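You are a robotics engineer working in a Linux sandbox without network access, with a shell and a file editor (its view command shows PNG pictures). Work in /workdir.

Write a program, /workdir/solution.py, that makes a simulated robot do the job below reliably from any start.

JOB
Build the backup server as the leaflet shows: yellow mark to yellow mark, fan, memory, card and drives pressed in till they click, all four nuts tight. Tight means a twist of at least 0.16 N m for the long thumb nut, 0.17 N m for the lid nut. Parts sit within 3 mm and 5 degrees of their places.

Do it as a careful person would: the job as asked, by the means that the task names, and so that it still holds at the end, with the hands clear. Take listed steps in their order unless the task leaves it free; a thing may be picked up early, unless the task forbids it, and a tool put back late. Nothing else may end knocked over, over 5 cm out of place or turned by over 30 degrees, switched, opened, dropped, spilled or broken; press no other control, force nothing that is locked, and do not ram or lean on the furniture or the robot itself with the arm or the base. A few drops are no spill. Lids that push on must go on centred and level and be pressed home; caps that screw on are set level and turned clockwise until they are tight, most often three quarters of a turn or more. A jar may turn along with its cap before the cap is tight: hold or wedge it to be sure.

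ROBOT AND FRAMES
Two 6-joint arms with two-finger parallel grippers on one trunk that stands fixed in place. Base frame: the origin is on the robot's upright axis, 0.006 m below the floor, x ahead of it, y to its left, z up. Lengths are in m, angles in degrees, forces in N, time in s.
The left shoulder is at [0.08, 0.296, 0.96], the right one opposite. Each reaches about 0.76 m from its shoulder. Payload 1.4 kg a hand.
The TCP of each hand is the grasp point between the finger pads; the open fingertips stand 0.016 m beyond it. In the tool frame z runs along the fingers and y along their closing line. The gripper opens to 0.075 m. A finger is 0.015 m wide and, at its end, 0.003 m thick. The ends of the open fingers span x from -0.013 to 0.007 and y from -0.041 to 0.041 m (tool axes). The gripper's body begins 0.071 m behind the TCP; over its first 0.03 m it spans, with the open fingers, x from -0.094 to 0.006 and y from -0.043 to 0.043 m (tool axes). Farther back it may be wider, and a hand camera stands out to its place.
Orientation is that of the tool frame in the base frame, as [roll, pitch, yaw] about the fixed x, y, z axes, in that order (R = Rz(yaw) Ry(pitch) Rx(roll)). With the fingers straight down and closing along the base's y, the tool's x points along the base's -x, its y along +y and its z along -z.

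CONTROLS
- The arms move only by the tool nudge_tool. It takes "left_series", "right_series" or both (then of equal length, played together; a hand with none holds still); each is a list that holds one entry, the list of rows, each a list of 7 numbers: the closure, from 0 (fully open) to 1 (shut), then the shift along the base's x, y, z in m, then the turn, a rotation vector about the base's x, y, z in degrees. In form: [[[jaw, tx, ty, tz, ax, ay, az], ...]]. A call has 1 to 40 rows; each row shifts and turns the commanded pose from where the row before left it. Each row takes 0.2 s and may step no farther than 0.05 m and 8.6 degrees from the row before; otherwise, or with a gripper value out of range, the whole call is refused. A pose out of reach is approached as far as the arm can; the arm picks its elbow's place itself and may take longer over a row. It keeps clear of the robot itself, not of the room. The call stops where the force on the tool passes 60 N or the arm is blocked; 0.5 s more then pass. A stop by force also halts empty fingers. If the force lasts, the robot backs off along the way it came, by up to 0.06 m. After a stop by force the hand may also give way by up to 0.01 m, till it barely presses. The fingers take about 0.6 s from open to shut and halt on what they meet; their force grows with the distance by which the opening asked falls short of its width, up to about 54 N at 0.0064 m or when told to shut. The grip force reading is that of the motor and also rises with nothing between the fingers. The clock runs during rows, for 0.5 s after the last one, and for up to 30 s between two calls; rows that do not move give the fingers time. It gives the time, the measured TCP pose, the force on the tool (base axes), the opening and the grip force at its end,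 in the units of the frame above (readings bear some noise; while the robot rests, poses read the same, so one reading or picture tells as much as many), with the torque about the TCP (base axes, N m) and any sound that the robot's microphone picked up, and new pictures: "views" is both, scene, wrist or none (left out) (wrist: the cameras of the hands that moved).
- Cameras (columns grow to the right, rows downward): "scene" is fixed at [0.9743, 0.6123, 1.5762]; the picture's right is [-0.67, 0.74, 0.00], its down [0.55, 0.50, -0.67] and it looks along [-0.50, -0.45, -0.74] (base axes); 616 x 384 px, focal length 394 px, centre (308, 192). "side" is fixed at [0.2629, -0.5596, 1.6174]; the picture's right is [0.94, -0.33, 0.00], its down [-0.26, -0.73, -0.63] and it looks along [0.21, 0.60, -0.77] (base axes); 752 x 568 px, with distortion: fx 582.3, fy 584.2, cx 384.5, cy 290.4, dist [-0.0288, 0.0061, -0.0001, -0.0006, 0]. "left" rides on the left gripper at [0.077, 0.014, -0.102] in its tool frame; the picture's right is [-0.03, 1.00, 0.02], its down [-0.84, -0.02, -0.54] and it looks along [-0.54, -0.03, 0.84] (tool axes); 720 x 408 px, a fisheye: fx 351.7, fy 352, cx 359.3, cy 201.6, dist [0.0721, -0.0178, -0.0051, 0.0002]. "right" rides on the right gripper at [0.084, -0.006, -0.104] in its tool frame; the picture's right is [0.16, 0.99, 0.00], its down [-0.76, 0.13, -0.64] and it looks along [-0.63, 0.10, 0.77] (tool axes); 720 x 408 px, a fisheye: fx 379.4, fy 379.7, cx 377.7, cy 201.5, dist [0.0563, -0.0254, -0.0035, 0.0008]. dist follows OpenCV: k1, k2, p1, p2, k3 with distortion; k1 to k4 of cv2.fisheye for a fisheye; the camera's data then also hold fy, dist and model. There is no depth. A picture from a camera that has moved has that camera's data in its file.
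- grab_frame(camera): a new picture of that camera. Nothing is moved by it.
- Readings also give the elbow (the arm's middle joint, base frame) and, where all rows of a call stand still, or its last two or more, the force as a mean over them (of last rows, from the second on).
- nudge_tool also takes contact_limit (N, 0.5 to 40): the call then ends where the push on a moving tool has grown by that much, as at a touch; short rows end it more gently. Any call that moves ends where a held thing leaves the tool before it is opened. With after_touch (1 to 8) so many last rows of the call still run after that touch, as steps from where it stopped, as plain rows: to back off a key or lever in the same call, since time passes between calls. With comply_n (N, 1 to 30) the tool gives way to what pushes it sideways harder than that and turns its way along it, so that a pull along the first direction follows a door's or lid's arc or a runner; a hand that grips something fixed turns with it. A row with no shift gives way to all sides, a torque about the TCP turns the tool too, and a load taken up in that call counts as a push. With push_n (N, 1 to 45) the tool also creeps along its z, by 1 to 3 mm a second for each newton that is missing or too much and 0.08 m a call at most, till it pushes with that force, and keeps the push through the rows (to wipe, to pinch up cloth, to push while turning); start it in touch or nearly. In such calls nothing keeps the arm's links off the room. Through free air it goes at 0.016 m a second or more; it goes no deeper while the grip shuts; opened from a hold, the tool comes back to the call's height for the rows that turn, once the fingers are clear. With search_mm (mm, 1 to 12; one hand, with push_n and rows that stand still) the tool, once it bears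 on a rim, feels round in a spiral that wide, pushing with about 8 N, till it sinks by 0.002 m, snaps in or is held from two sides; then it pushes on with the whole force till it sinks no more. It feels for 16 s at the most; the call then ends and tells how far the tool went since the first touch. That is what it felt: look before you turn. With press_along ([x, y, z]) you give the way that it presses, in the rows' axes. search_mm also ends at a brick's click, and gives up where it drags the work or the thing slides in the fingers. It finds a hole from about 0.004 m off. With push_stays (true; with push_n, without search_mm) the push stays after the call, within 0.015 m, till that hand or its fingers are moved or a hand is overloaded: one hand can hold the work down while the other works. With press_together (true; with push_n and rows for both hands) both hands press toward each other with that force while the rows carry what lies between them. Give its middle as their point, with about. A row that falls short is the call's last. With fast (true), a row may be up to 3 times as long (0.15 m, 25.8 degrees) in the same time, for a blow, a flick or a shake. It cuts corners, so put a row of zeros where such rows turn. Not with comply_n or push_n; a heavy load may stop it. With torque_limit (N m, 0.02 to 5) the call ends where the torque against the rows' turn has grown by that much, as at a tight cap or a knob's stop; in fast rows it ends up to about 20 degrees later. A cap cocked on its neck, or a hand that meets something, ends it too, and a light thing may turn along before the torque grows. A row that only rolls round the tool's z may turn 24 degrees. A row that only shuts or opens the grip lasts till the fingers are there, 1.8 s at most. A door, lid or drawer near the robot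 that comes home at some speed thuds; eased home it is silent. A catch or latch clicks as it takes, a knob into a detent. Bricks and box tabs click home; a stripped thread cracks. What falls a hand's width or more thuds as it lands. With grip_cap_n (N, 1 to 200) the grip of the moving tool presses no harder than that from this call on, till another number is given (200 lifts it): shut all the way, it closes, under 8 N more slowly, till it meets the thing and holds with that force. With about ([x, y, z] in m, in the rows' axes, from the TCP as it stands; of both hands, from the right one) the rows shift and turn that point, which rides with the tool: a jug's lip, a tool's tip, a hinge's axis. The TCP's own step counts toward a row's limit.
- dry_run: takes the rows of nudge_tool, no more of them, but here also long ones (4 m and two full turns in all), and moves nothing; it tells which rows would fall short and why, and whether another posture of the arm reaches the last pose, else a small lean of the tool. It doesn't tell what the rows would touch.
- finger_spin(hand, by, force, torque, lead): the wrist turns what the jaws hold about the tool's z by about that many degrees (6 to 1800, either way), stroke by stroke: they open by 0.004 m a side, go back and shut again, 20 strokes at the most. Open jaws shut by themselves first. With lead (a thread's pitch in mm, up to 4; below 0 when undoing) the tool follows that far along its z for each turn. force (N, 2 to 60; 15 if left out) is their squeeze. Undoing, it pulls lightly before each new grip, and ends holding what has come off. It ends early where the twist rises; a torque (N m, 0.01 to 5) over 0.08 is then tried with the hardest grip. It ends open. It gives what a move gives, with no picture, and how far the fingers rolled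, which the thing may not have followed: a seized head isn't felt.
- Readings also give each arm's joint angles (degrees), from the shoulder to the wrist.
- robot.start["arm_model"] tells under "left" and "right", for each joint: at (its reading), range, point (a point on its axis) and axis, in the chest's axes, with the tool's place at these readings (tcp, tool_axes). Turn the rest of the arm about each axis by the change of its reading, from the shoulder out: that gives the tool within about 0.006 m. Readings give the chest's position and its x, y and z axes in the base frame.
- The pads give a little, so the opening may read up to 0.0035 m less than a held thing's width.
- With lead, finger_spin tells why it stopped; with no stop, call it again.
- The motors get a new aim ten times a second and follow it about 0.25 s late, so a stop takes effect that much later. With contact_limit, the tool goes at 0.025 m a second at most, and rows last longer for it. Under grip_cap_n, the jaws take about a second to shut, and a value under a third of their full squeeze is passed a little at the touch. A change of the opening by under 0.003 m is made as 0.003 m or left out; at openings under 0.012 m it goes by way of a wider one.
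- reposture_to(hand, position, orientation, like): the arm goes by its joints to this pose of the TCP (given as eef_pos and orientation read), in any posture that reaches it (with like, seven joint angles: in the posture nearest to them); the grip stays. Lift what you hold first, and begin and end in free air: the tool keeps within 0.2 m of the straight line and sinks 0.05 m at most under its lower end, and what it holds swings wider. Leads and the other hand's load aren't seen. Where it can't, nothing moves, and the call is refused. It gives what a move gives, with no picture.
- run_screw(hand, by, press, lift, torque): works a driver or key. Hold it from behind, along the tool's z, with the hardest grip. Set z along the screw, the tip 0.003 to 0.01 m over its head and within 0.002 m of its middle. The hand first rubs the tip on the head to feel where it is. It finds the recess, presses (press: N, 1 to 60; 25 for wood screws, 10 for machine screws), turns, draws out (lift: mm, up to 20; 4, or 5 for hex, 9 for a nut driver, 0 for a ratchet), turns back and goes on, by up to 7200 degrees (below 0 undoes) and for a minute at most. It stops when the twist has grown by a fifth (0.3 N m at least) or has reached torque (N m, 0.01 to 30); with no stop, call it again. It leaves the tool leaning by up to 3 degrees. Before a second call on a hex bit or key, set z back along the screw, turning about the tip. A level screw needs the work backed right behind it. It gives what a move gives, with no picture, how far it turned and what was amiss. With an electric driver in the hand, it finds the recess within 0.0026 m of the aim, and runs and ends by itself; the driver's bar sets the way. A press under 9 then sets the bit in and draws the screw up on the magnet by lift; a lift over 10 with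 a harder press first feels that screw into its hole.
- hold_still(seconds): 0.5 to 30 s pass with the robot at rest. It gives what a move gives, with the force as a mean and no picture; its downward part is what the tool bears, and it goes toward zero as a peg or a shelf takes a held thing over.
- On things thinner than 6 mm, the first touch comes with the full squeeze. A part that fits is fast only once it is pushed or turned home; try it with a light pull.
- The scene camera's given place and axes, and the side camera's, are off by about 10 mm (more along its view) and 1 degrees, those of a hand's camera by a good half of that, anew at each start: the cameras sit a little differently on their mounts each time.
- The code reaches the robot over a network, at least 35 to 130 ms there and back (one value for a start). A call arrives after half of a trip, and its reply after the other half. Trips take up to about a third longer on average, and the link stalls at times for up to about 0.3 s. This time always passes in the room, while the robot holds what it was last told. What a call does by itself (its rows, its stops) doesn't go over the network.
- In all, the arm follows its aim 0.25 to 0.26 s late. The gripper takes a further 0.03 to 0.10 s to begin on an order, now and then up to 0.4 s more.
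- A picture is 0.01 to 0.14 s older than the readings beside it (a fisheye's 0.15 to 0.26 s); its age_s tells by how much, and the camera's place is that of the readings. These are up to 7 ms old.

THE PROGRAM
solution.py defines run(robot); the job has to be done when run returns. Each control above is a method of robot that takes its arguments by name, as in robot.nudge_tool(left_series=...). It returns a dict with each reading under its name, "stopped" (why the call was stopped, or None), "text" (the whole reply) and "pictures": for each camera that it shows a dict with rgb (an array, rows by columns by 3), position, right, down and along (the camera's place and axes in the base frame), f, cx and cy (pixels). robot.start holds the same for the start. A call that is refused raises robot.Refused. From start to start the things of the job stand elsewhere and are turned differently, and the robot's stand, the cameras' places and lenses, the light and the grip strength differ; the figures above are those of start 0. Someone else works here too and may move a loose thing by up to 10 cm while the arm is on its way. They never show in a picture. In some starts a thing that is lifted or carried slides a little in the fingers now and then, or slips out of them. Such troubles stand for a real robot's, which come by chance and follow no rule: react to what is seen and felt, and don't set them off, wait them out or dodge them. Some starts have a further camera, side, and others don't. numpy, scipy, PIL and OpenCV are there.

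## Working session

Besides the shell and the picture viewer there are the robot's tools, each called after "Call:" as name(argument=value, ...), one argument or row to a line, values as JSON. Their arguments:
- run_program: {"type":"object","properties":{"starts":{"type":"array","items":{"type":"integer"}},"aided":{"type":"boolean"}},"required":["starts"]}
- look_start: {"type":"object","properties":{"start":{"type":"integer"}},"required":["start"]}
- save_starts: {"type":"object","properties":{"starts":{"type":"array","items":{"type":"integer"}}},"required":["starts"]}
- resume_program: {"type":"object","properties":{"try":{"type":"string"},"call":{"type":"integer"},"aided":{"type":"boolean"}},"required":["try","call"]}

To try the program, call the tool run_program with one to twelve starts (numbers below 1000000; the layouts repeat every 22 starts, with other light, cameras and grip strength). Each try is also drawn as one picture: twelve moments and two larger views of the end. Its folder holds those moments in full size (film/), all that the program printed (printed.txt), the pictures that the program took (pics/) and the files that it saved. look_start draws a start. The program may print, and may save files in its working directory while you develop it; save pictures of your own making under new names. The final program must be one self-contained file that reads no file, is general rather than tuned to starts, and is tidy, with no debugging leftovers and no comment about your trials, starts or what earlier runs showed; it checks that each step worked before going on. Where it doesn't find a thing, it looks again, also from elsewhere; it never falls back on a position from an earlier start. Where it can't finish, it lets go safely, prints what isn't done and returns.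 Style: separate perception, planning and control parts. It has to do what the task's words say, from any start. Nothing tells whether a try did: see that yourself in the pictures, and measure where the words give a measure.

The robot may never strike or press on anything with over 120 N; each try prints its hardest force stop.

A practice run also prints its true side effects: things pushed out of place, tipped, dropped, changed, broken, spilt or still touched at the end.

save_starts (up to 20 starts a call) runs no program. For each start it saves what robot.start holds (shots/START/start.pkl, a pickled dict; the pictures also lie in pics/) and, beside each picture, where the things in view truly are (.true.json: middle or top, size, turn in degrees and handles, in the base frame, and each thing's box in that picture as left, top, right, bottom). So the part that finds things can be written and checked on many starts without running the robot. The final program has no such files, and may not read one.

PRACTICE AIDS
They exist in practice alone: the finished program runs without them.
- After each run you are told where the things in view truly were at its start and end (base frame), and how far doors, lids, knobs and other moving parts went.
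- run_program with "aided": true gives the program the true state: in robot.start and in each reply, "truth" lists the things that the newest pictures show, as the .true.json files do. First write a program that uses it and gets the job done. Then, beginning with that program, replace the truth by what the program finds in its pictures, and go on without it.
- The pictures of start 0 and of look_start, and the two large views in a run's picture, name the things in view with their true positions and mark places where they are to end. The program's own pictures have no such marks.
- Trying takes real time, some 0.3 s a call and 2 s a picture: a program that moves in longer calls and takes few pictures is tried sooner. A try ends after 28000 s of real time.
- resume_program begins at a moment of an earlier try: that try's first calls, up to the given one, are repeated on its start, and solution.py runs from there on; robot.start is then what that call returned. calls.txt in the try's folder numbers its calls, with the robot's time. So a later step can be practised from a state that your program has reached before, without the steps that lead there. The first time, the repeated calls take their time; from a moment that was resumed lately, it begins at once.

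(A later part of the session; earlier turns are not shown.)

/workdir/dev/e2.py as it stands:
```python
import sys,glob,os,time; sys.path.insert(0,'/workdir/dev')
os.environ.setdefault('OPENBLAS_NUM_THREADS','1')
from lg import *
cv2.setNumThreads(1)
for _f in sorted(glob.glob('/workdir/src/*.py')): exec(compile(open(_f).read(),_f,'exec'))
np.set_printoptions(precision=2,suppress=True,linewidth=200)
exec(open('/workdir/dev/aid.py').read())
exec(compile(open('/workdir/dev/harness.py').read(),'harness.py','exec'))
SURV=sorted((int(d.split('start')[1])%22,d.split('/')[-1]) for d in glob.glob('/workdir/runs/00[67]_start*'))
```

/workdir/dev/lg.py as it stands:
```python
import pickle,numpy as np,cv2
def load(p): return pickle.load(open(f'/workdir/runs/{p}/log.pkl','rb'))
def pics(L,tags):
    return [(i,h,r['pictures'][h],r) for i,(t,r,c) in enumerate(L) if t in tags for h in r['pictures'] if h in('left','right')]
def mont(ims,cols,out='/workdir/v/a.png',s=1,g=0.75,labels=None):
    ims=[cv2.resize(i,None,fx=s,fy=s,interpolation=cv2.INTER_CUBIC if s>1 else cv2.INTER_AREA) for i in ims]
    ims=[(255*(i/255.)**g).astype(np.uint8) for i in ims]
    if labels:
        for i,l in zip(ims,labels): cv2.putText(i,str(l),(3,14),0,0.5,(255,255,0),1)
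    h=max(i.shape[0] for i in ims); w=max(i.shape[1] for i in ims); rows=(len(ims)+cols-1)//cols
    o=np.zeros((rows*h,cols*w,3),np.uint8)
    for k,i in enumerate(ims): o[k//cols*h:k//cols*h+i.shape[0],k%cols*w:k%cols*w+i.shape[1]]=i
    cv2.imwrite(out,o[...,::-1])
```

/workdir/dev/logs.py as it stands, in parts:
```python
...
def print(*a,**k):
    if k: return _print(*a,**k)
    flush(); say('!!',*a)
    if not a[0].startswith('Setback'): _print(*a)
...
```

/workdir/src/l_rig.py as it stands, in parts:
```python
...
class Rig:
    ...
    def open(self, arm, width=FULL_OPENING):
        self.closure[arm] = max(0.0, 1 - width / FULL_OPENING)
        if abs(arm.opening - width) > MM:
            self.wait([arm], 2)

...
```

```bash
cd /workdir; cat dev/t7.py dev/harness.py dev/mp.py; ls dev | head -100; ls runs | tail -30
```

```text
# whole job on a kinematic fake, from found scenes
from e2 import *
import e2
exec(open('logs.py').read().split('D.o=[]')[0])
O=[]; say=lambda *a:None
def g(h): return '%s(%.0f,%.0f)'%(h.arm.name[0],slant(h.pose),1e3*norm(carry(h.pose,FINGERTIPS)[:2]))
Rig.look=lambda s,a,t:list(t)
Job.look_round=lambda s:O.append('SURVEY')
@wrap(Hands,'reach_for')
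def _(s,go,hold,part):
    D.width=hold.width; w=90-angle_between(hold.pose[:3,1],Z); O.append(g(hold)+('w%.0f'%abs(w) if 3<abs(w)<40 else '')); go()
@wrap(Hands,'slide_frame')
def _(s,go,way): D.width=.01; O.append('DRAG '+'>'.join('%.2f,%.2f,%.0f'%(*p[:2,3],heading(p[:,0])) for p in way[::2])); go()
@wrap(Hands,'set_down')
def _(s,go,arm,rest):
    p=arm.load; O.append('down(%.2f,%.2f)'%tuple(rest[:2,3])); go(); p.put(s.scene.table,rest,doubt(1,1))
@wrap(Hands,'hand_over')
def _(s,go,*a): O.append('=>'); go()
@wrap(Itinerary,'from_hold')
def _(s,go,h):
    r=go()
    if r.action=='seat' and r.cost>6: O.append('c%.0f'%r.cost)
    return r
@wrap(Hands,'watch')
def _(s,go,*a):
    r=go()
    if not r: O.append('NOWATCH')
    return r
def rd(s):
    s.come_on(); s.hands.withdraw(s.arm)
    if np.ptp(s.angles)<150 or slant(s.hold.pose)>1: O.append('sp%d/%.0f'%(np.ptp(s.angles),slant(s.hold.pose)))
    return True
Spanner.run_down=rd
Fitting.sink=Fitting.lay=lambda s:s.rig.lead({s.arm:[s.tool_at(offset(),0)]})
Fitting.rub=lambda s,*a:s.sink(); Fitting.press_in=lambda s:0
def po(s,*a): s.rig.clicks+=1
Hands.press_on=po
e2.TRIES=2; _p=print
def print(*a): O.append(' '.join(a).replace('Setback: ','!!')[:70])
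e2.print=print
def one(f):
    O.clear(); sc=pickle.load(open(f,'rb')); t0=time.process_time(); S0=Scene; e2.Scene=lambda st:sc; rb=FakeRobot(sc); j=Job(rb); e2.Scene=S0
    try:
        Survey.load_board(types.SimpleNamespace(scene=sc)); j.persist(j.bring_frame); j.scene.tmp=0; pickle.dump(sc,open(f.replace('found','drag'),'wb'))
        for k,seat in enumerate(SEATS):
            n=len(O); j.persist(j.install,seat); o=O[n:]; del O[n:]
            if len(o)>1 or 'w' in o[0]: O.append('| %d:'%k+' '.join(o))
            for a in sc.arms:
                if a.load: a.load.parent=None; a.load=None; j.rig.open(a)
            if seat not in j.done: p=[p for p in sc.parts if p.kind is seat.kind and p.parent is not sc.frame][0]; p.put(sc.frame,sc.seat_pose(seat),doubt(1,1))
    except Exception: O.append(traceback.format_exc()[-700:])
    return '%s t%.0f cpu%.0f '%(f[-6:-3],rb.t,time.process_time()-t0)+' '.join(O)
if __name__=='__main__':
    from multiprocessing import Pool
    with Pool(2,maxtasksperchild=1) as p:
        for o in p.imap(one,sorted(f for a in sys.argv[1:] for f in glob.glob('/workdir/surv/found_%s.sc'%a))): _p(o,flush=True)
# dev harness: logging robot, aided acquisition, checkpoints
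PART_KINDS=tuple(s.kind for s in SEATS)
import pickle,time,traceback,copyreg,sys,types
_mod=types.ModuleType('sol'); _mod.__dict__.update({k:v for k,v in globals().items() if isinstance(v,type)}); sys.modules['sol']=_mod
for _k,_v in list(globals().items()):
    if isinstance(_v,type) and _v.__module__ in(__name__,'builtins','sol') and _k==_v.__name__: _v.__module__='sol'
def _kind(n): return [v for v in globals().values() if isinstance(v,Kind) and v.name==n][0]
_kind.__module__='sol'; _mod._kind=_kind
Kind.__reduce__=lambda s:(_kind,(s.name,))
class D: truth=[]; n=0; t=0; quiet=False
def say(*a):
    with open('say.txt','a') as f: print(*a,file=f)
class LogRobot:
    def __init__(s,robot):
        s.robot=robot; s.start=robot.start; s.Refused=robot.Refused; s.f=open('log.pk','wb'); s.note('start',{},robot.start)
    def note(s,name,kw,r):
        pickle.dump((name,kw,r),s.f); s.f.flush(); D.t=r.get('t',D.t); D.last=r
        if r.get('truth'): D.truth=r['truth']+[t for t in D.truth if sum(o['name']==t['name'] for o in r['truth'])<sum(k.name==t['name'] for k in PART_KINDS+(FRAME,))+(t['name'].endswith('board')) and not any(o['name']==t['name'] and norm(np.array(o['centre'])-t['centre'])<.012 for o in r['truth'])]
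    def __getattr__(s,name):
        def f(**kw):
            r=getattr(s.robot,name)(**kw); D.n+=1; s.note(name,kw,r)
            ex=[l for l in r['text'].split('\n') if not l.startswith(('t:','left_','right_','left joints allow','right joints allow','chest','stops so far','stopped'))]
            if (ex or r.get('stopped')) and name!='grab_frame': say('   #%d'%D.n,name,r.get('stopped'),'|',' / '.join(ex)[:400])
            return r
        return f
def true_rel(scene,th):
    """true middle of a thing in the frame's axes (nominal mm), yaw, tilt"""
    f=[t for t in D.truth if t['name']=='server frame'][0]; s0=f['size'][0]/.26
    t=min((t for t in D.truth if t['name']==th.kind.name),key=lambda t:norm(th.middle-t['centre']))
    p=carry(inverse(true_poses(f,FRAME,s0)[0]),t['centre'])/s0
    return np.r_[(p-turn(Z,t['yaw']-f['yaw'])[:3,:3]@th.kind.model.middle)*1000,wrapped(t['yaw']-f['yaw']),t['tilt']]
def checkpoint(obj,name):
    pickle.dump((obj,D.truth),open('ck_%s_%d.pkl'%(name,D.n),'wb')); say('== checkpoint',name,'call',D.n,'t',D.t,'cpu %.0f'%time.process_time())
Rig.__getstate__=lambda s:{k:v for k,v in s.__dict__.items() if k!='robot'}
def read_log(run):
    with open('/workdir/runs/%s/log.pk'%run,'rb') as f:
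        while True:
            try: yield pickle.load(f)
            except Exception: return
class FakeRobot:
    """kinematics only"""
    class Refused(Exception): pass
    def __init__(s,scene):
        s.p={a.name:a.reading.copy() for a in scene.arms}; s.w={a.name:a.opening for a in scene.arms}; s.t=0; s.start=s.reply()
    def reply(s):
        from scipy.spatial.transform import Rotation as Ro
        r=dict(t=s.t,stopped=None,text='t:',pictures={})
        for h,p in s.p.items(): r.update({h+'_eef_pos':p[:3,3].tolist(),h+'_orientation':Ro.from_matrix(p[:3,:3]).as_euler('xyz',degrees=True),h+'_grip_width':s.w[h],h+'_ft_force':[0,0,0],h+'_mean force':[0,0,0],h+'_wrist_torque':[0,0,0],h+'_gripper_force':0})
        return r
    def nudge_tool(s,**kw):
        k=3 if kw.get('fast') else 1
        for h in s.p:
            for row in kw.get(h+'_series',[[]])[0]:
                row=np.array(row); assert norm(row[1:4])<=.05*k and norm(row[4:])<=8.6*k and 0<=row[0]<=1,row
                s.p[h]=stepped(s.p[h],np.r_[row[1:4],np.radians(row[4:])]); s.w[h]=max(.075*(1-row[0]),getattr(D,'width',.01)*(row[0]==1)); s.t+=.2
        s.t+=.6; return s.reply()
    def finger_spin(s,**kw): return s.reply()
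def restore(path):
    j,D.truth=pickle.load(open(glob.glob('/workdir/runs/'+path)[0],'rb')); return j
from e2 import *
def plan_view(scs,k=330):
    im=np.zeros((int(.78*k),int(1.12*k),3),np.uint8); px=lambda P:np.c_[(.58-P[:,1])*k,(.92-P[:,0])*k].astype(np.int32)
    for sc,col in zip(scs[::-1],[(255,255,0),(70,70,160)]):
        for b in sc.bodies()[:-1][:None if col[0]>99 else 1]: cv2.polylines(im,[cv2.convexHull(px(carry(b.pose,b.model.corners*b.scale)))],True,col)
    sc=scs[-1]
    for s in SEATS[2:]:
        if s.kind not in(LID,FAN): cv2.polylines(im,[cv2.convexHull(px(carry(sc.seat_pose(s),s.kind.model.corners)))],True,(0,255,120))
    cv2.polylines(im,[px(carry(sc.edge,[(0,-2,0),(0,2,0)]))],False,(255,80,80))
    for a in sc.arms: cv2.circle(im,tuple(map(int,px(a.linkage.root[None])[0])),int(.5*k),(140,140,140))
    return im
if __name__=='__main__':
    mont([plan_view([pickle.load(open('/workdir/surv/%s_%s.sc'%(w,n),'rb')) for w in('found','drag')]) for n in sys.argv[1:]],4,labels=sys.argv[1:],g=1)
__pycache__
ac.py
ac2.py
aid.py
ba.py
ba2.py
ba_frame.py
ba_parts.py
bench.py
boot.py
bp.py
bv.py
cl.py
col.py
col2.py
d.py
e2.py
ed.py
env.py
fast.txt
finger.pkl
fit_finger.py
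fit_finger2.py
fit_frame.py
fit_lid.py
fit_parts.py
fit_parts2.py
fr.py
frame.pkl
harness.py
kin.py
l.py
lg.py
logs.py
mkbench.py
mksurv.py
mon.sh
moved.py
mp.py
mv.py
om.py
parts.pkl
pl.py
rp.py
sag.pkl
sc
sec.sh
sect.py
sh.py
sy.sh
t1.py
t2.py
t3.py
t4.py
t5.py
t6.py
t7.py
t8.py
tmp.py
top.py
tr.py
x1.py
x2.py
x3.py
x4.py
x5.py
x6.py
xbase.py
zoom.py
007_start78
008_start15
008_start33
008_start37
009_start15
009_start33
009_start37
010_start15
011_start30
011_start33
011_start37
012_start30
013_start15
014_start15
015_start1
015_start11
015_start15
015_start3
015_start32
015_start41
015_start8
015_start9
016_start44
016_start45
016_start47
016_start48
016_start53
016_start55
016_start62
016_start78
```

```bash
cd /workdir/dev; cat e2.py; ls ../surv | head -120 | tr '\n' ' '; python mp.py a00 a01 a02 a03 a04 a05 a06 a07 a08 a09 a10 a11; ls -la /workdir/v/a.png
```

```text
import sys,glob,os,time; sys.path.insert(0,'/workdir/dev')
os.environ.setdefault('OPENBLAS_NUM_THREADS','1')
from lg import *
cv2.setNumThreads(1)
for _f in sorted(glob.glob('/workdir/src/*.py')): exec(compile(open(_f).read(),_f,'exec'))
np.set_printoptions(precision=2,suppress=True,linewidth=200)
exec(open('/workdir/dev/aid.py').read())
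exec(compile(open('/workdir/dev/harness.py').read(),'harness.py','exec'))
SURV=sorted((int(d.split('start')[1])%22,d.split('/')[-1]) for d in glob.glob('/workdir/runs/00[67]_start*'))
a00.pkl a01.pkl a02.pkl a03.pkl a04.pkl a05.pkl a06.pkl a07.pkl a08.pkl a09.pkl a10.pkl a11.pkl a12.pkl a13.pkl a14.pkl a15.pkl a16.pkl a17.pkl a18.pkl a19.pkl a20.pkl a21.pkl b01.pkl b03.pkl b08.pkl b09.pkl b11.pkl b15.pkl b32.pkl b41.pkl drag_a00.sc drag_a01.sc drag_a02.sc drag_a03.sc drag_a04.sc drag_a05.sc drag_a06.sc drag_a07.sc drag_a08.sc drag_a09.sc drag_a10.sc drag_a11.sc drag_a12.sc drag_a13.sc drag_a14.sc drag_a15.sc drag_a16.sc drag_a17.sc drag_a18.sc drag_a19.sc drag_a20.sc drag_a21.sc found_a00.sc found_a01.sc found_a02.sc found_a03.sc found_a04.sc found_a05.sc found_a06.sc found_a07.sc found_a08.sc found_a09.sc found_a10.sc found_a11.sc found_a12.sc found_a13.sc found_a14.sc found_a15.sc found_a16.sc found_a17.sc found_a18.sc found_a19.sc found_a20.sc found_a21.sc found_b01.sc found_b03.sc found_b08.sc found_b09.sc found_b11.sc found_b15.sc found_b32.sc found_b41.sc -rw-r--r-- 1 agent agent 98334 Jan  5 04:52 /workdir/v/a.png
```

View /workdir/v/a.png

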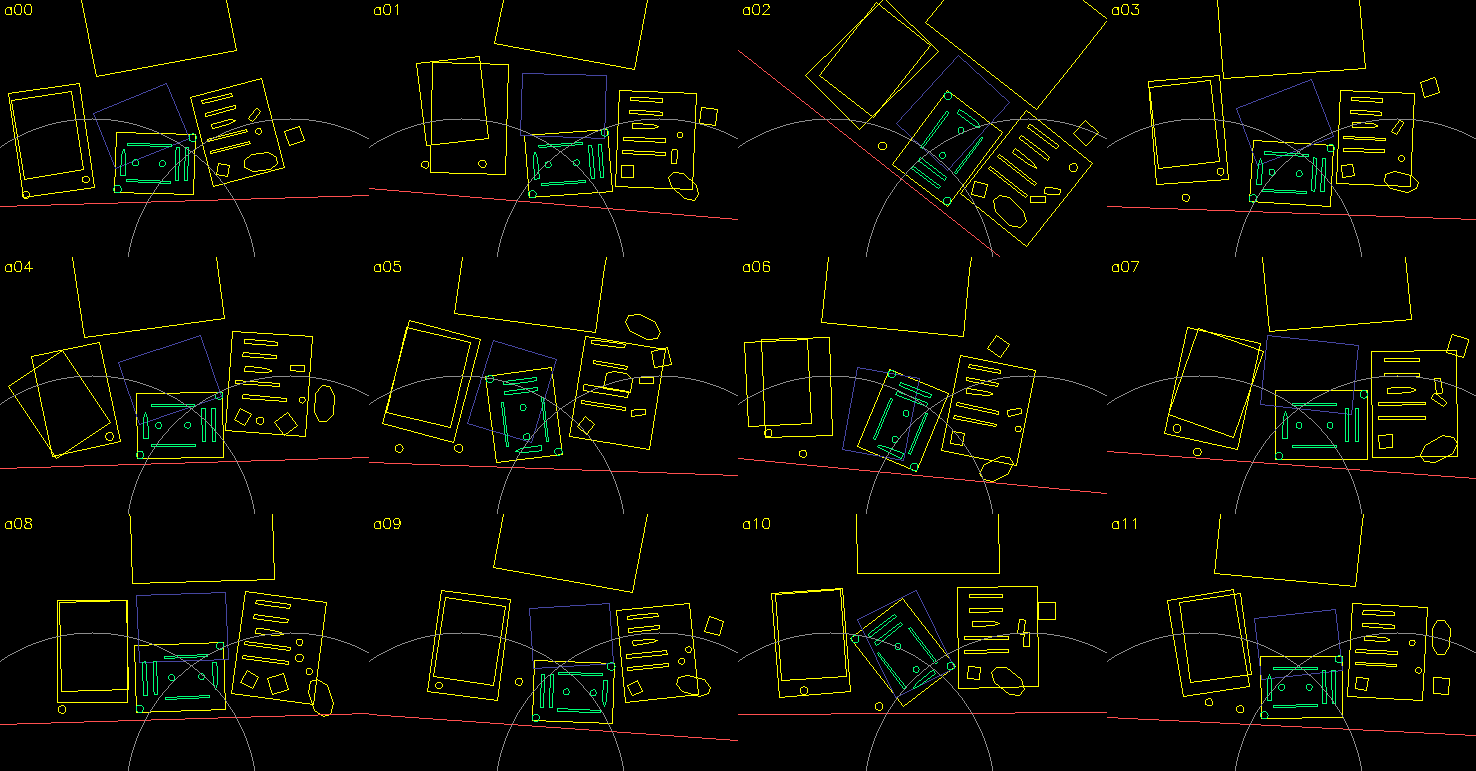

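```bash
cd /workdir/dev; cp ../v/a.png ../v/b.png; time python t7.py 'a*' 2>&1 | cut -c1-620
```

```text
a00 t718 cpu37 l(0,0) down(0.38,0.32) DRAG 0.54,0.15,-68>0.43,0.11,-92 | 3:r(70,6) => l(10,1) | 7:l(31,27)w7 c8 | 8:l(50,3) c10 | 9:l(60,30) => r(20,29) | 11:l(20,2) sp45/16
a01 t707 cpu22 l(0,0) down(0.42,0.24) DRAG 0.60,-0.01,-92>0.43,-0.03,-86 | 2:r(0,0) sp210/8 | 3:r(120,5) => l(0,0) sp210/8 | 9:r(41,8)w6 c7 | 11:l(0,0) down(0.35,-0.04) r(0,0) sp180/16
a02 t733 cpu20 r(10,2) down(0.28,-0.24) r(0,0) down(0.41,-0.44) DRAG 0.58,-0.07,137>0.47,-0.06,143 | 2:r(120,5) => l(10,1) sp210/16 | 3:r(50,5) down(0.36,-0.39) r(0,0) sp180/16 | 6:r(30,30) c8 | 10:l(43,32)w12 c6 | 12:l(10,1) down(0.36,-0.00) r(40,4) c7 !!no hand can turn the lid nut. !!no hand can turn the lid nut. Traceback (most recent call last):
  File "/workdir/dev/t7.py", line 50, in one
    if seat not in j.done: p=[p for p in sc.parts if p.kind is seat.kind and p.parent is not sc.frame][0]; p.put(sc.frame,sc.seat_pose(seat),doubt(1,1))
                             ~~~~~~~~~~~~~~~~~~~~~~~~~~~~~~~~~~~~~~~~~~~~~~~~~~~~~~~~~~~~~~~~~~~~~~~~~^^^
IndexError: list index out of range

a03 t684 cpu11 l(10,1) down(0.40,0.24) DRAG 0.55,0.04,-69>0.40,0.02,-93 | 2:r(0,0) sp210/8 | 3:r(50,5) down(0.40,-0.27) r(0,0) | 9:r(31,6)w7 | 11:l(30,3) sp210/8
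a04 t808 cpu31 l(10,1) down(0.38,0.25) r(10,1) down(0.42,-0.21) DRAG 0.55,0.06,-71>0.41,0.03,-89 | 0:r(0,0) => l(150,1) => r(10,1) | 2:r(0,0) sp225/8 | 3:r(80,6) => l(0,0) | 5:r(30,28) c8 | 7:r(10,0) => l(140,29) => r(30,7) | 8:r(31,6)w7 | 9:r(43,8)w12 c7 | 11:r(0,0) sp180/16
a05 t678 cpu51 l(10,1) down(0.34,0.49) DRAG 0.51,0.15,-17>0.44,0.11,7 | 1:!!no heat sink is within reach. !!no heat sink is within reach. | 2:r(110,6) => l(0,0) sp225/8 | 3:r(100,6) => l(0,0) | 7:r(90,33) => !!the hands have no room to meet. => !!the hands have no room to meet. | 8:r(60,33) => l(30,6) | 9:r(60,33)w4 => l(30,2) | 11:l(0,0) sp165/16
a06 t673 cpu18 DRAG 0.44,0.15,-11>0.43,0.08,-23 | 2:r(10,1) sp225/8 | 3:r(100,6) => l(0,0) | 4:r(21,15)w8 | 11:l(20,2) sp30/16
a07 t724 cpu24 l(0,0) down(0.40,0.37) DRAG 0.56,-0.03,-96>0.41,-0.07,-90 | 2:r(120,5) => l(20,2) sp210/8 | 3:r(100,6) => l(10,1) sp210/8 | 4:r(50,2) c10 | 9:r(8,1)w8 | 11:l(0,0) down(0.33,-0.02) r(0,0) sp210/16
a08 t833 cpu43 r(0,0) down(0.48,-0.33) l(0,0) down(0.33,0.39) DRAG 0.58,0.03,92>0.43,0.03,92 DRAG 0.43,0.03,92>0.44,0.03,98 | 3:r(0,0) sp210/16 | 6:r(10,2) => l(120,48) => r(20,22) | 8:r(31,6)w7 | 9:r(60,41)w4 => l(170,38) => r(30,6) | 12:r(20,2) sp30/16
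a09 t646 cpu11 l(0,0) down(0.40,0.37) DRAG 0.55,-0.03,94>0.38,-0.04,88 | 9:r(13,2)w8 | 12:r(21,2)w8
a10 t754 cpu53 DRAG 0.53,0.07,26>0.50,0.08,38 | 2:r(50,5) down(0.35,-0.04) l(0,0) sp195/16 | 3:r(120,5) => l(0,0) sp225/8 | 4:r(21,16)w8 | 7:r(31,4)w7 | 8:r(61,34)w8 => l(20,33) | 9:r(63,34)w12 => l(20,33) | 10:l(10,2) !!the left arm cannot reach that far. !!the left arm cannot reach that far. | 11:l(0,0) sp180/16 | 12:r(13,2)w8 sp225/8
a11 t728 cpu33 l(10,1) down(0.33,0.18) DRAG 0.53,-0.00,-83>0.40,-0.01,-89 | 2:r(0,0) sp225/8 | 9:r(50,43)w5 => l(150,40) => r(0,0) | 11:r(10,1) sp225/8
a12 t689 cpu11 l(0,0) down(0.32,0.48) DRAG 0.42,0.16,168>0.40,0.09,-174 | 3:r(30,3) sp210/8 | 6:r(30,20) c7 | 12:l(40,4) c7 sp210/16
a13 t624 cpu20 l(0,0) down(0.35,0.39) DRAG 0.53,0.00,-84>0.40,-0.03,-90 | 3:r(120,5) => l(0,0) | 4:!!no processor fan is within reach. !!no processor fan is within reach. | 9:r(13,2)w8 | 11:r(30,3) sp225/8
a14 t667 cpu30 DRAG 0.51,-0.16,136>0.46,-0.15,130 | 2:r(0,0) sp210/8 | 3:r(70,7) => l(150,3) => r(0,0) | 4:r(31,2)w7 | 7:r(10,4) => l(120,27) => r(10,0) | 10:!!no server lid is within reach. !!no server lid is within reach. | 12:!!no lid nut is within reach. !!no lid nut is within reach.
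a15 t637 cpu11 l(10,1) down(0.34,0.18) DRAG 0.53,0.02,-82>0.38,-0.06,-82 | 3:r(0,0) sp225/8 | 8:r(8,1)w8 | 9:r(19,3)w16 | 11:r(20,2) sp210/8
a16 t651 cpu27 r(0,0) down(0.41,-0.27) l(0,0) down(0.46,0.26) l(10,1) down(0.40,0.20) DRAG 0.58,0.03,9>0.50,0.03,3 | 0:r(0,0) => l(140,2) => r(20,1) | 2:r(30,3) sp90/16 | 3:r(0,0) sp225/8 | 7:r(90,32) => !!the hands have no room to meet. => !!the hands have no room to meet. | 8:r(34,3)w14 => l(60,34) c18 | 9:!!no backup drive is within reach. !!no backup drive is within reach. | 11:l(30,3) !!no hand can turn the lid nut. !!no hand can turn the lid nut. | 12:!!no lid nut is within reach. !!no lid nut is within reach. Traceback (most recent call last):
  File "/workdir/dev/t7.py", line 50, in one
    if seat not in j.done: p=[p for p in sc.parts if p.kind is seat.kind and p.parent is not sc.frame][0]; p.put(sc.frame,sc.seat_pose(seat),doubt(1,1))
                             ~~~~~~~~~~~~~~~~~~~~~~~~~~~~~~~~~~~~~~~~~~~~~~~~~~~~~~~~~~~~~~~~~~~~~~~~~^^^
IndexError: list index out of range

a17 t710 cpu41 l(0,0) down(0.41,0.18) DRAG 0.60,-0.06,-85>0.44,-0.10,-91 | 2:r(50,5) down(0.40,-0.45) r(0,0) | 3:r(110,6) => l(10,1) sp225/8 | 4:r(50,18)w5 c12 | 9:r(50,9)w5 c12 | 11:r(30,3) sp195/16 | 12:l(0,0) sp210/8
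a18 t823 cpu44 DRAG 0.53,0.03,-77>0.44,0.00,-113 | 2:r(50,5) down(0.41,-0.36) r(0,0) sp210/8 | 3:r(50,5) down(0.41,-0.36) r(10,1) sp225/8 | 5:r(10,21) c7 | 7:r(13,4)w8 => l(140,28) => r(80,9) => l(20,30) | 9:r(50,38)w5 => l(160,39) => r(0,0) | 11:r(10,1) sp210/8
a19 t729 cpu31 r(0,0) down(0.42,-0.30) l(10,1) down(0.39,0.14) DRAG 0.61,-0.06,99>0.49,-0.06,93 DRAG 0.49,-0.06,93>0.47,-0.06,87 | 2:r(0,0) sp225/8 | 3:r(90,6) => l(30,3) sp225/8 | 7:r(13,1)w8 | 8:r(34,6)w14 | 9:r(54,9)w15 c12 | 11:l(0,0) sp210/8 | 12:r(10,1) sp150/16
a20 t713 cpu50 DRAG 0.51,0.16,179>0.47,0.14,179 | 3:r(130,5) => l(0,0) sp180/16 | 4:r(50,15) c11 | 5:r(30,30) c7 | 6:l(20,3) => r(120,49) => l(10,2) | 7:l(40,9) c11 | 8:r(50,9) c10 | 9:r(60,35)w4 => l(20,34) | 12:l(20,2) !!no hand can turn the lid nut. !!no hand can turn the lid nut. Traceback (most recent call last):
  File "/workdir/dev/t7.py", line 50, in one
    if seat not in j.done: p=[p for p in sc.parts if p.kind is seat.kind and p.parent is not sc.frame][0]; p.put(sc.frame,sc.seat_pose(seat),doubt(1,1))
                             ~~~~~~~~~~~~~~~~~~~~~~~~~~~~~~~~~~~~~~~~~~~~~~~~~~~~~~~~~~~~~~~~~~~~~~~~~^^^
IndexError: list index out of range

a21 t831 cpu41 r(0,0) down(0.40,-0.27) l(10,1) down(0.39,0.36) DRAG 0.55,0.07,-93>0.43,0.08,-93 | 2:r(90,6) => l(0,0) sp210/8 | 3:r(110,6) => l(0,0) | 5:l(31,21)w7 | 7:r(10,36) => l(150,3) => r(110,29) => l(0,2) | 8:r(40,8) c6 | 9:r(50,3)w5 c10 | 11:l(30,3) sp120/16
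real	5m34.122s
user	10m58.979s
sys	0m2.584s
```

```bash
cd /workdir/dev; python mp.py a12 a13 a14 a15 a16 a17 a18 a19 a20 a21 a02 a05
```

```text
(no output)
```

View /workdir/v/a.png

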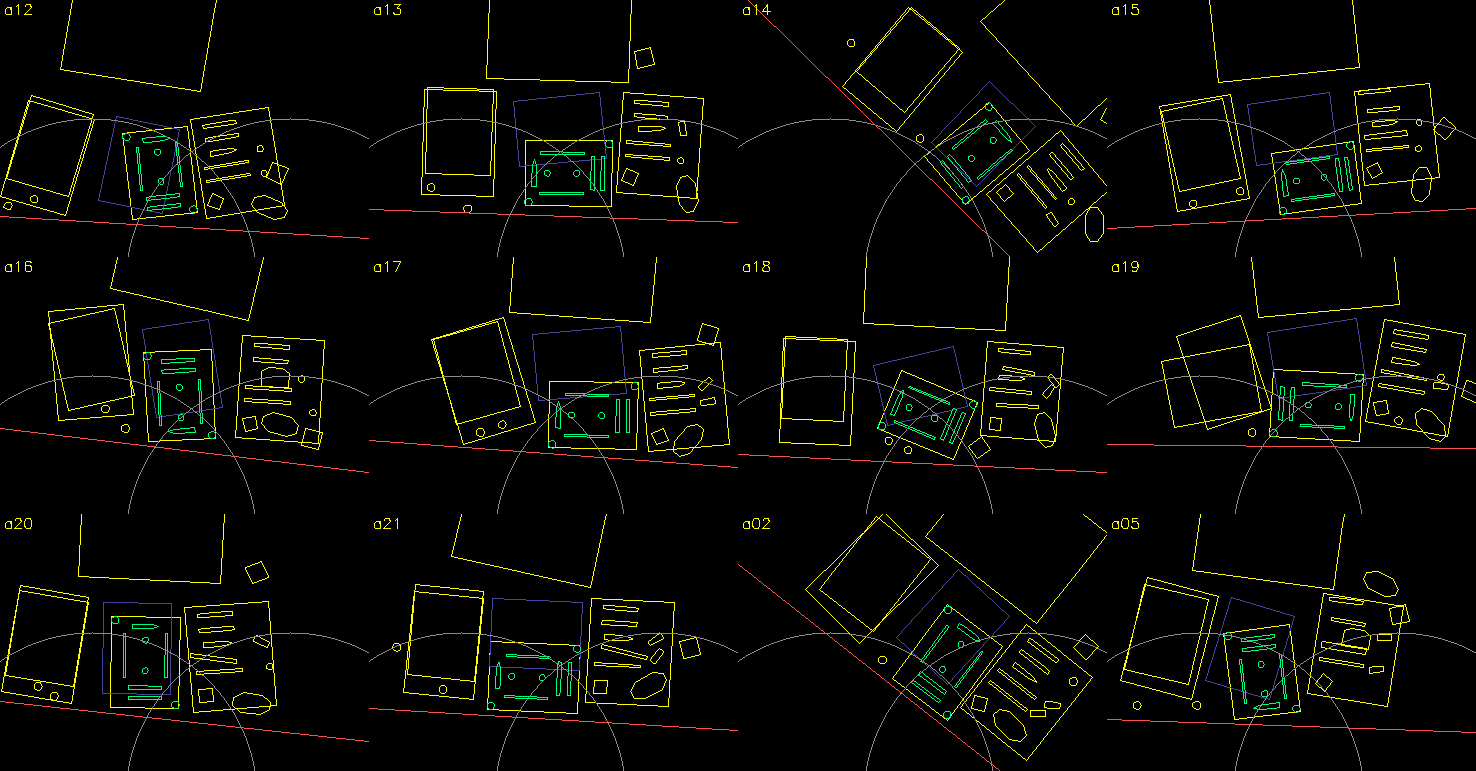

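```bash
cd /workdir; cat runs/01[56]*/say.txt | grep -o 'nudge_tool.*' | sed -E 's/[0-9]+(\.[0-9]+)?/N/g; s/(left|right)/H/g' | sort | uniq -c | sort -rn | cut -c1-420 | head -24; cp -r src src_016
```

```text
    109 nudge_tool None | H hand out of reach, approached as far as the arm can: row N (row N: the arm would meet the other arm; short by N m and N degrees)
     38 nudge_tool None | heard: snap
     16 nudge_tool None | H hand out of reach, approached as far as the arm can: row N (row N: the arm would meet the robot's body; short by N m and N degrees)
     12 nudge_tool None | heard: thud
     11 nudge_tool None | heard: thud, thud
      6 nudge_tool None | heard: thud, thud, thud
      5 nudge_tool None | heard: thud, thud, thud, thud
      5 nudge_tool None | H hand out of reach, approached as far as the arm can: row N (row N: the arm can't take that pose from this posture; short by N m and N degrees)
      3 nudge_tool stopped in row N (H hand): the held thing H the tool; the commanded pose is now the measured one | 
      2 nudge_tool stopped in row N (H hand): the force on the tool passed its limit at N N (the readings are from after the stop); the commanded pose is now the measured one | 
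      2 nudge_tool stopped in row N (H hand): the arm was blocked; the commanded pose is now the measured one | 
      2 nudge_tool stopped in row N (H hand): the arm was blocked (hand on something outside); the commanded pose is now the measured one | 
      2 nudge_tool None | heard: pop
      2 nudge_tool None | H hand out of reach, approached as far as the arm can: row N (row N: the arm would meet the other arm; short by N m and N degrees) / heard: snap
      2 nudge_tool None | H hand out of reach, approached as far as the arm can: row N (row N: joint N at its end (N is at the shoulder); short by N m and N degrees)
      1 nudge_tool stopped in row N (H hand): the force on the tool passed its limit at N N (the readings are from after the stop); the commanded pose is now the measured one | heard: snap
```

```bash
cd /workdir; diff -rq src src_016; cat runs/016*/say.txt | grep -o 'out of reach.*' | grep -oE 'row [0-9]+ \(.*' | sed -E 's/\(row [0-9]+: the arm would meet the//' | awk 'NR%6==0' | head -24
```

```text
row 3 (row 3: the arm can't take that pose from this posture; short by 0.009 m and 2.0 degrees)
row 1  robot's body; short by 0.009 m and 1.0 degrees)
row 1  robot's body; short by 0.007 m and 1.0 degrees)
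row 1  other arm; short by 0.009 m and 0.0 degrees)
row 1  other arm; short by 0.008 m and 0.0 degrees)
row 1  other arm; short by 0.007 m and 0.0 degrees)
row 1  other arm; short by 0.008 m and 1.0 degrees)
row 1  other arm; short by 0.008 m and 1.0 degrees)
row 1  other arm; short by 0.009 m and 0.0 degrees)
```

```bash
cd /workdir/dev; cat > tmp.py <<'E'
from e2 import *
for k in (0,1,4,5,8,10):
    for f in sorted(glob.glob('/workdir/runs/016*/ck_ov%d_*'%k))[:5]:
        (j,ft),_=pickle.load(open(f,'rb')); a=ft.arm
        print(k,f.split('/')[3][-2:],j.rig.sag[a].round(1),a.linkage.angles.round(),a.force)
E
python tmp.py
```

```text
0 44 [ 0.1  0.1  0.7 -0.6  0.3  0.6] [-24.  37.  83.  60.   6.  69.] [-0.2 -0.1  0.1]
0 45 [ 0.2  0.5 -0.3  0.1 -0.   0.2] [35. 63. 35. 84. -0. 41.] [ 0.  -0.5 -0.1]
0 47 [-0.1  0.3  0.3 -0.1 -0.3 -0.6] [ 48.  56.  48.  66.  -7. -42.] [3.  1.3 1.5]
0 48 [ 0.2  0.2 -0.1 -0.3 -0.1 -0.2] [ 47.  63.  32.  73.  -7. -36.] [-4.  -3.7 -0.8]
0 53 [ 0.2 -0.   0.5 -0.4 -0.1 -0.3] [ 37.  42.  75.  55.  -8. -50.] [ 0.9 -0.5  0.3]
1 44 [-0.   0.3 -1.6 -0.3  0.2  0.4] [ 50.  67.  25.  64. -16. -36.] [-1.6 -2.1 -1.4]
1 45 [-0.1 -0.2  0.6 -0.5  0.4 -0.2] [ 43.  62.  31.  82.  -6. -44.] [-0.2  0.1  0.4]
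1 47 [-0.1  0.4 -0.7  0.2  0.2  0.1] [ 48.  55.  46.  71.  -7. -43.] [-0.6 -0.7  0.2]
1 48 [ 0.1 -0.3 -0.1  0.1  0.2 -0.4] [ 47.  62.  29.  77.  -6. -37.] [ 0.3  0.3 -1.2]
1 53 [ 0.2 -0.   0.4 -0.3  0.3  0.1] [ 39.  48.  60.  71.  -1. -48.] [ 0.6 -0.8  0.7]
4 44 [-0.   1.1 -2.3  0.9 -0.  -0. ] [ 50.  64.  27.  63. -16. -36.] [-3.8 -4.4 -0.1]
4 45 [ 0.1  0.6 -0.3  0.  -0.1 -0.2] [ 41.  50.  51.  67. -13. -45.] [0.7 0.  0.1]
4 47 [-0.1  0.9 -0.8  0.4 -0.5 -0.5] [ 43.  39.  73.  46. -22. -44.] [0.7 0.7 0.4]
4 48 [-0.  -0.3  0.9 -0.4 -0.3 -0.5] [ 47.  61.  29.  76.  -5. -36.] [1.5 1.9 0.6]
4 53 [ 0.3 -0.3  0.5  0.1  0.   0. ] [ 34.  34.  82.  50. -16. -51.] [1.3 0.2 0.7]
5 44 [-0.2  0.5  0.3 -0.7  0.4 -0. ] [-15.  43.  65.  69.  17.  79.] [ 0.4 -0.3  0.6]
5 44 [-0.3  0.4  0.1 -0.5 -0.3  0.1] [-15.  43.  66.  69.  18.  79.] [ 0.2  0.1 -0.1]
5 45 [-0.1  1.8 -2.6  1.4 -0.  -0.2] [ 36.  69.  16.  91.  -6. -51.] [-2.2 -1.2  0.7]
5 45 [ 0.6 -0.1 -1.9  3.   0.2  0.4] [ 35.  67.  21.  88.  -8. -53.] [-5.3 -3.1 -1. ]
5 47 [-0.1  1.2 -1.9  1.   0.  -0.3] [ 44.  72.  13.  87.  -8. -47.] [-3.2 -3.5  0.3]
8 44 [ 0.3 -0.3 -0.2  0.2  0.6  0.8] [53. 46. 55. 58. 27. 49.] [ 1.6  2.1 -0.8]
8 45 [ 0.3 -1.1  0.1  0.7 -0.9 -0. ] [-29. -11. 128.  66.  -1.  61.] [0.3 0.1 0.7]
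8 53 [ 0.7 -0.  -1.2  0.7  0.   0.5] [42. 52. 42. 78.  7. 45.] [ 3.2  3.1 -0.4]
10 44 [-4.2  2.8 -7.2  0.9 -3.7 26.5] [-47.  56.  28.  85.   6.  30.] [-3.5  3.4 -2.2]
10 44 [-3.9  3.1 -7.1  0.2 -3.9 26.6] [-43.  59.  21.  86.   9.  34.] [-3.   2.4 -1.6]
10 53 [-0.3 -0.8  0.   0.  -0.2  0.1] [-45.  57.  26.  93.   7.  49.] [ 1.  -1.4 -1.8]
10 55 [-0.6 -0.9 -0.6 -0.1 -0.2  0.5] [-43.  44.  46.  81.   6.  45.] [ 3.9 -2.8 -1.5]
```

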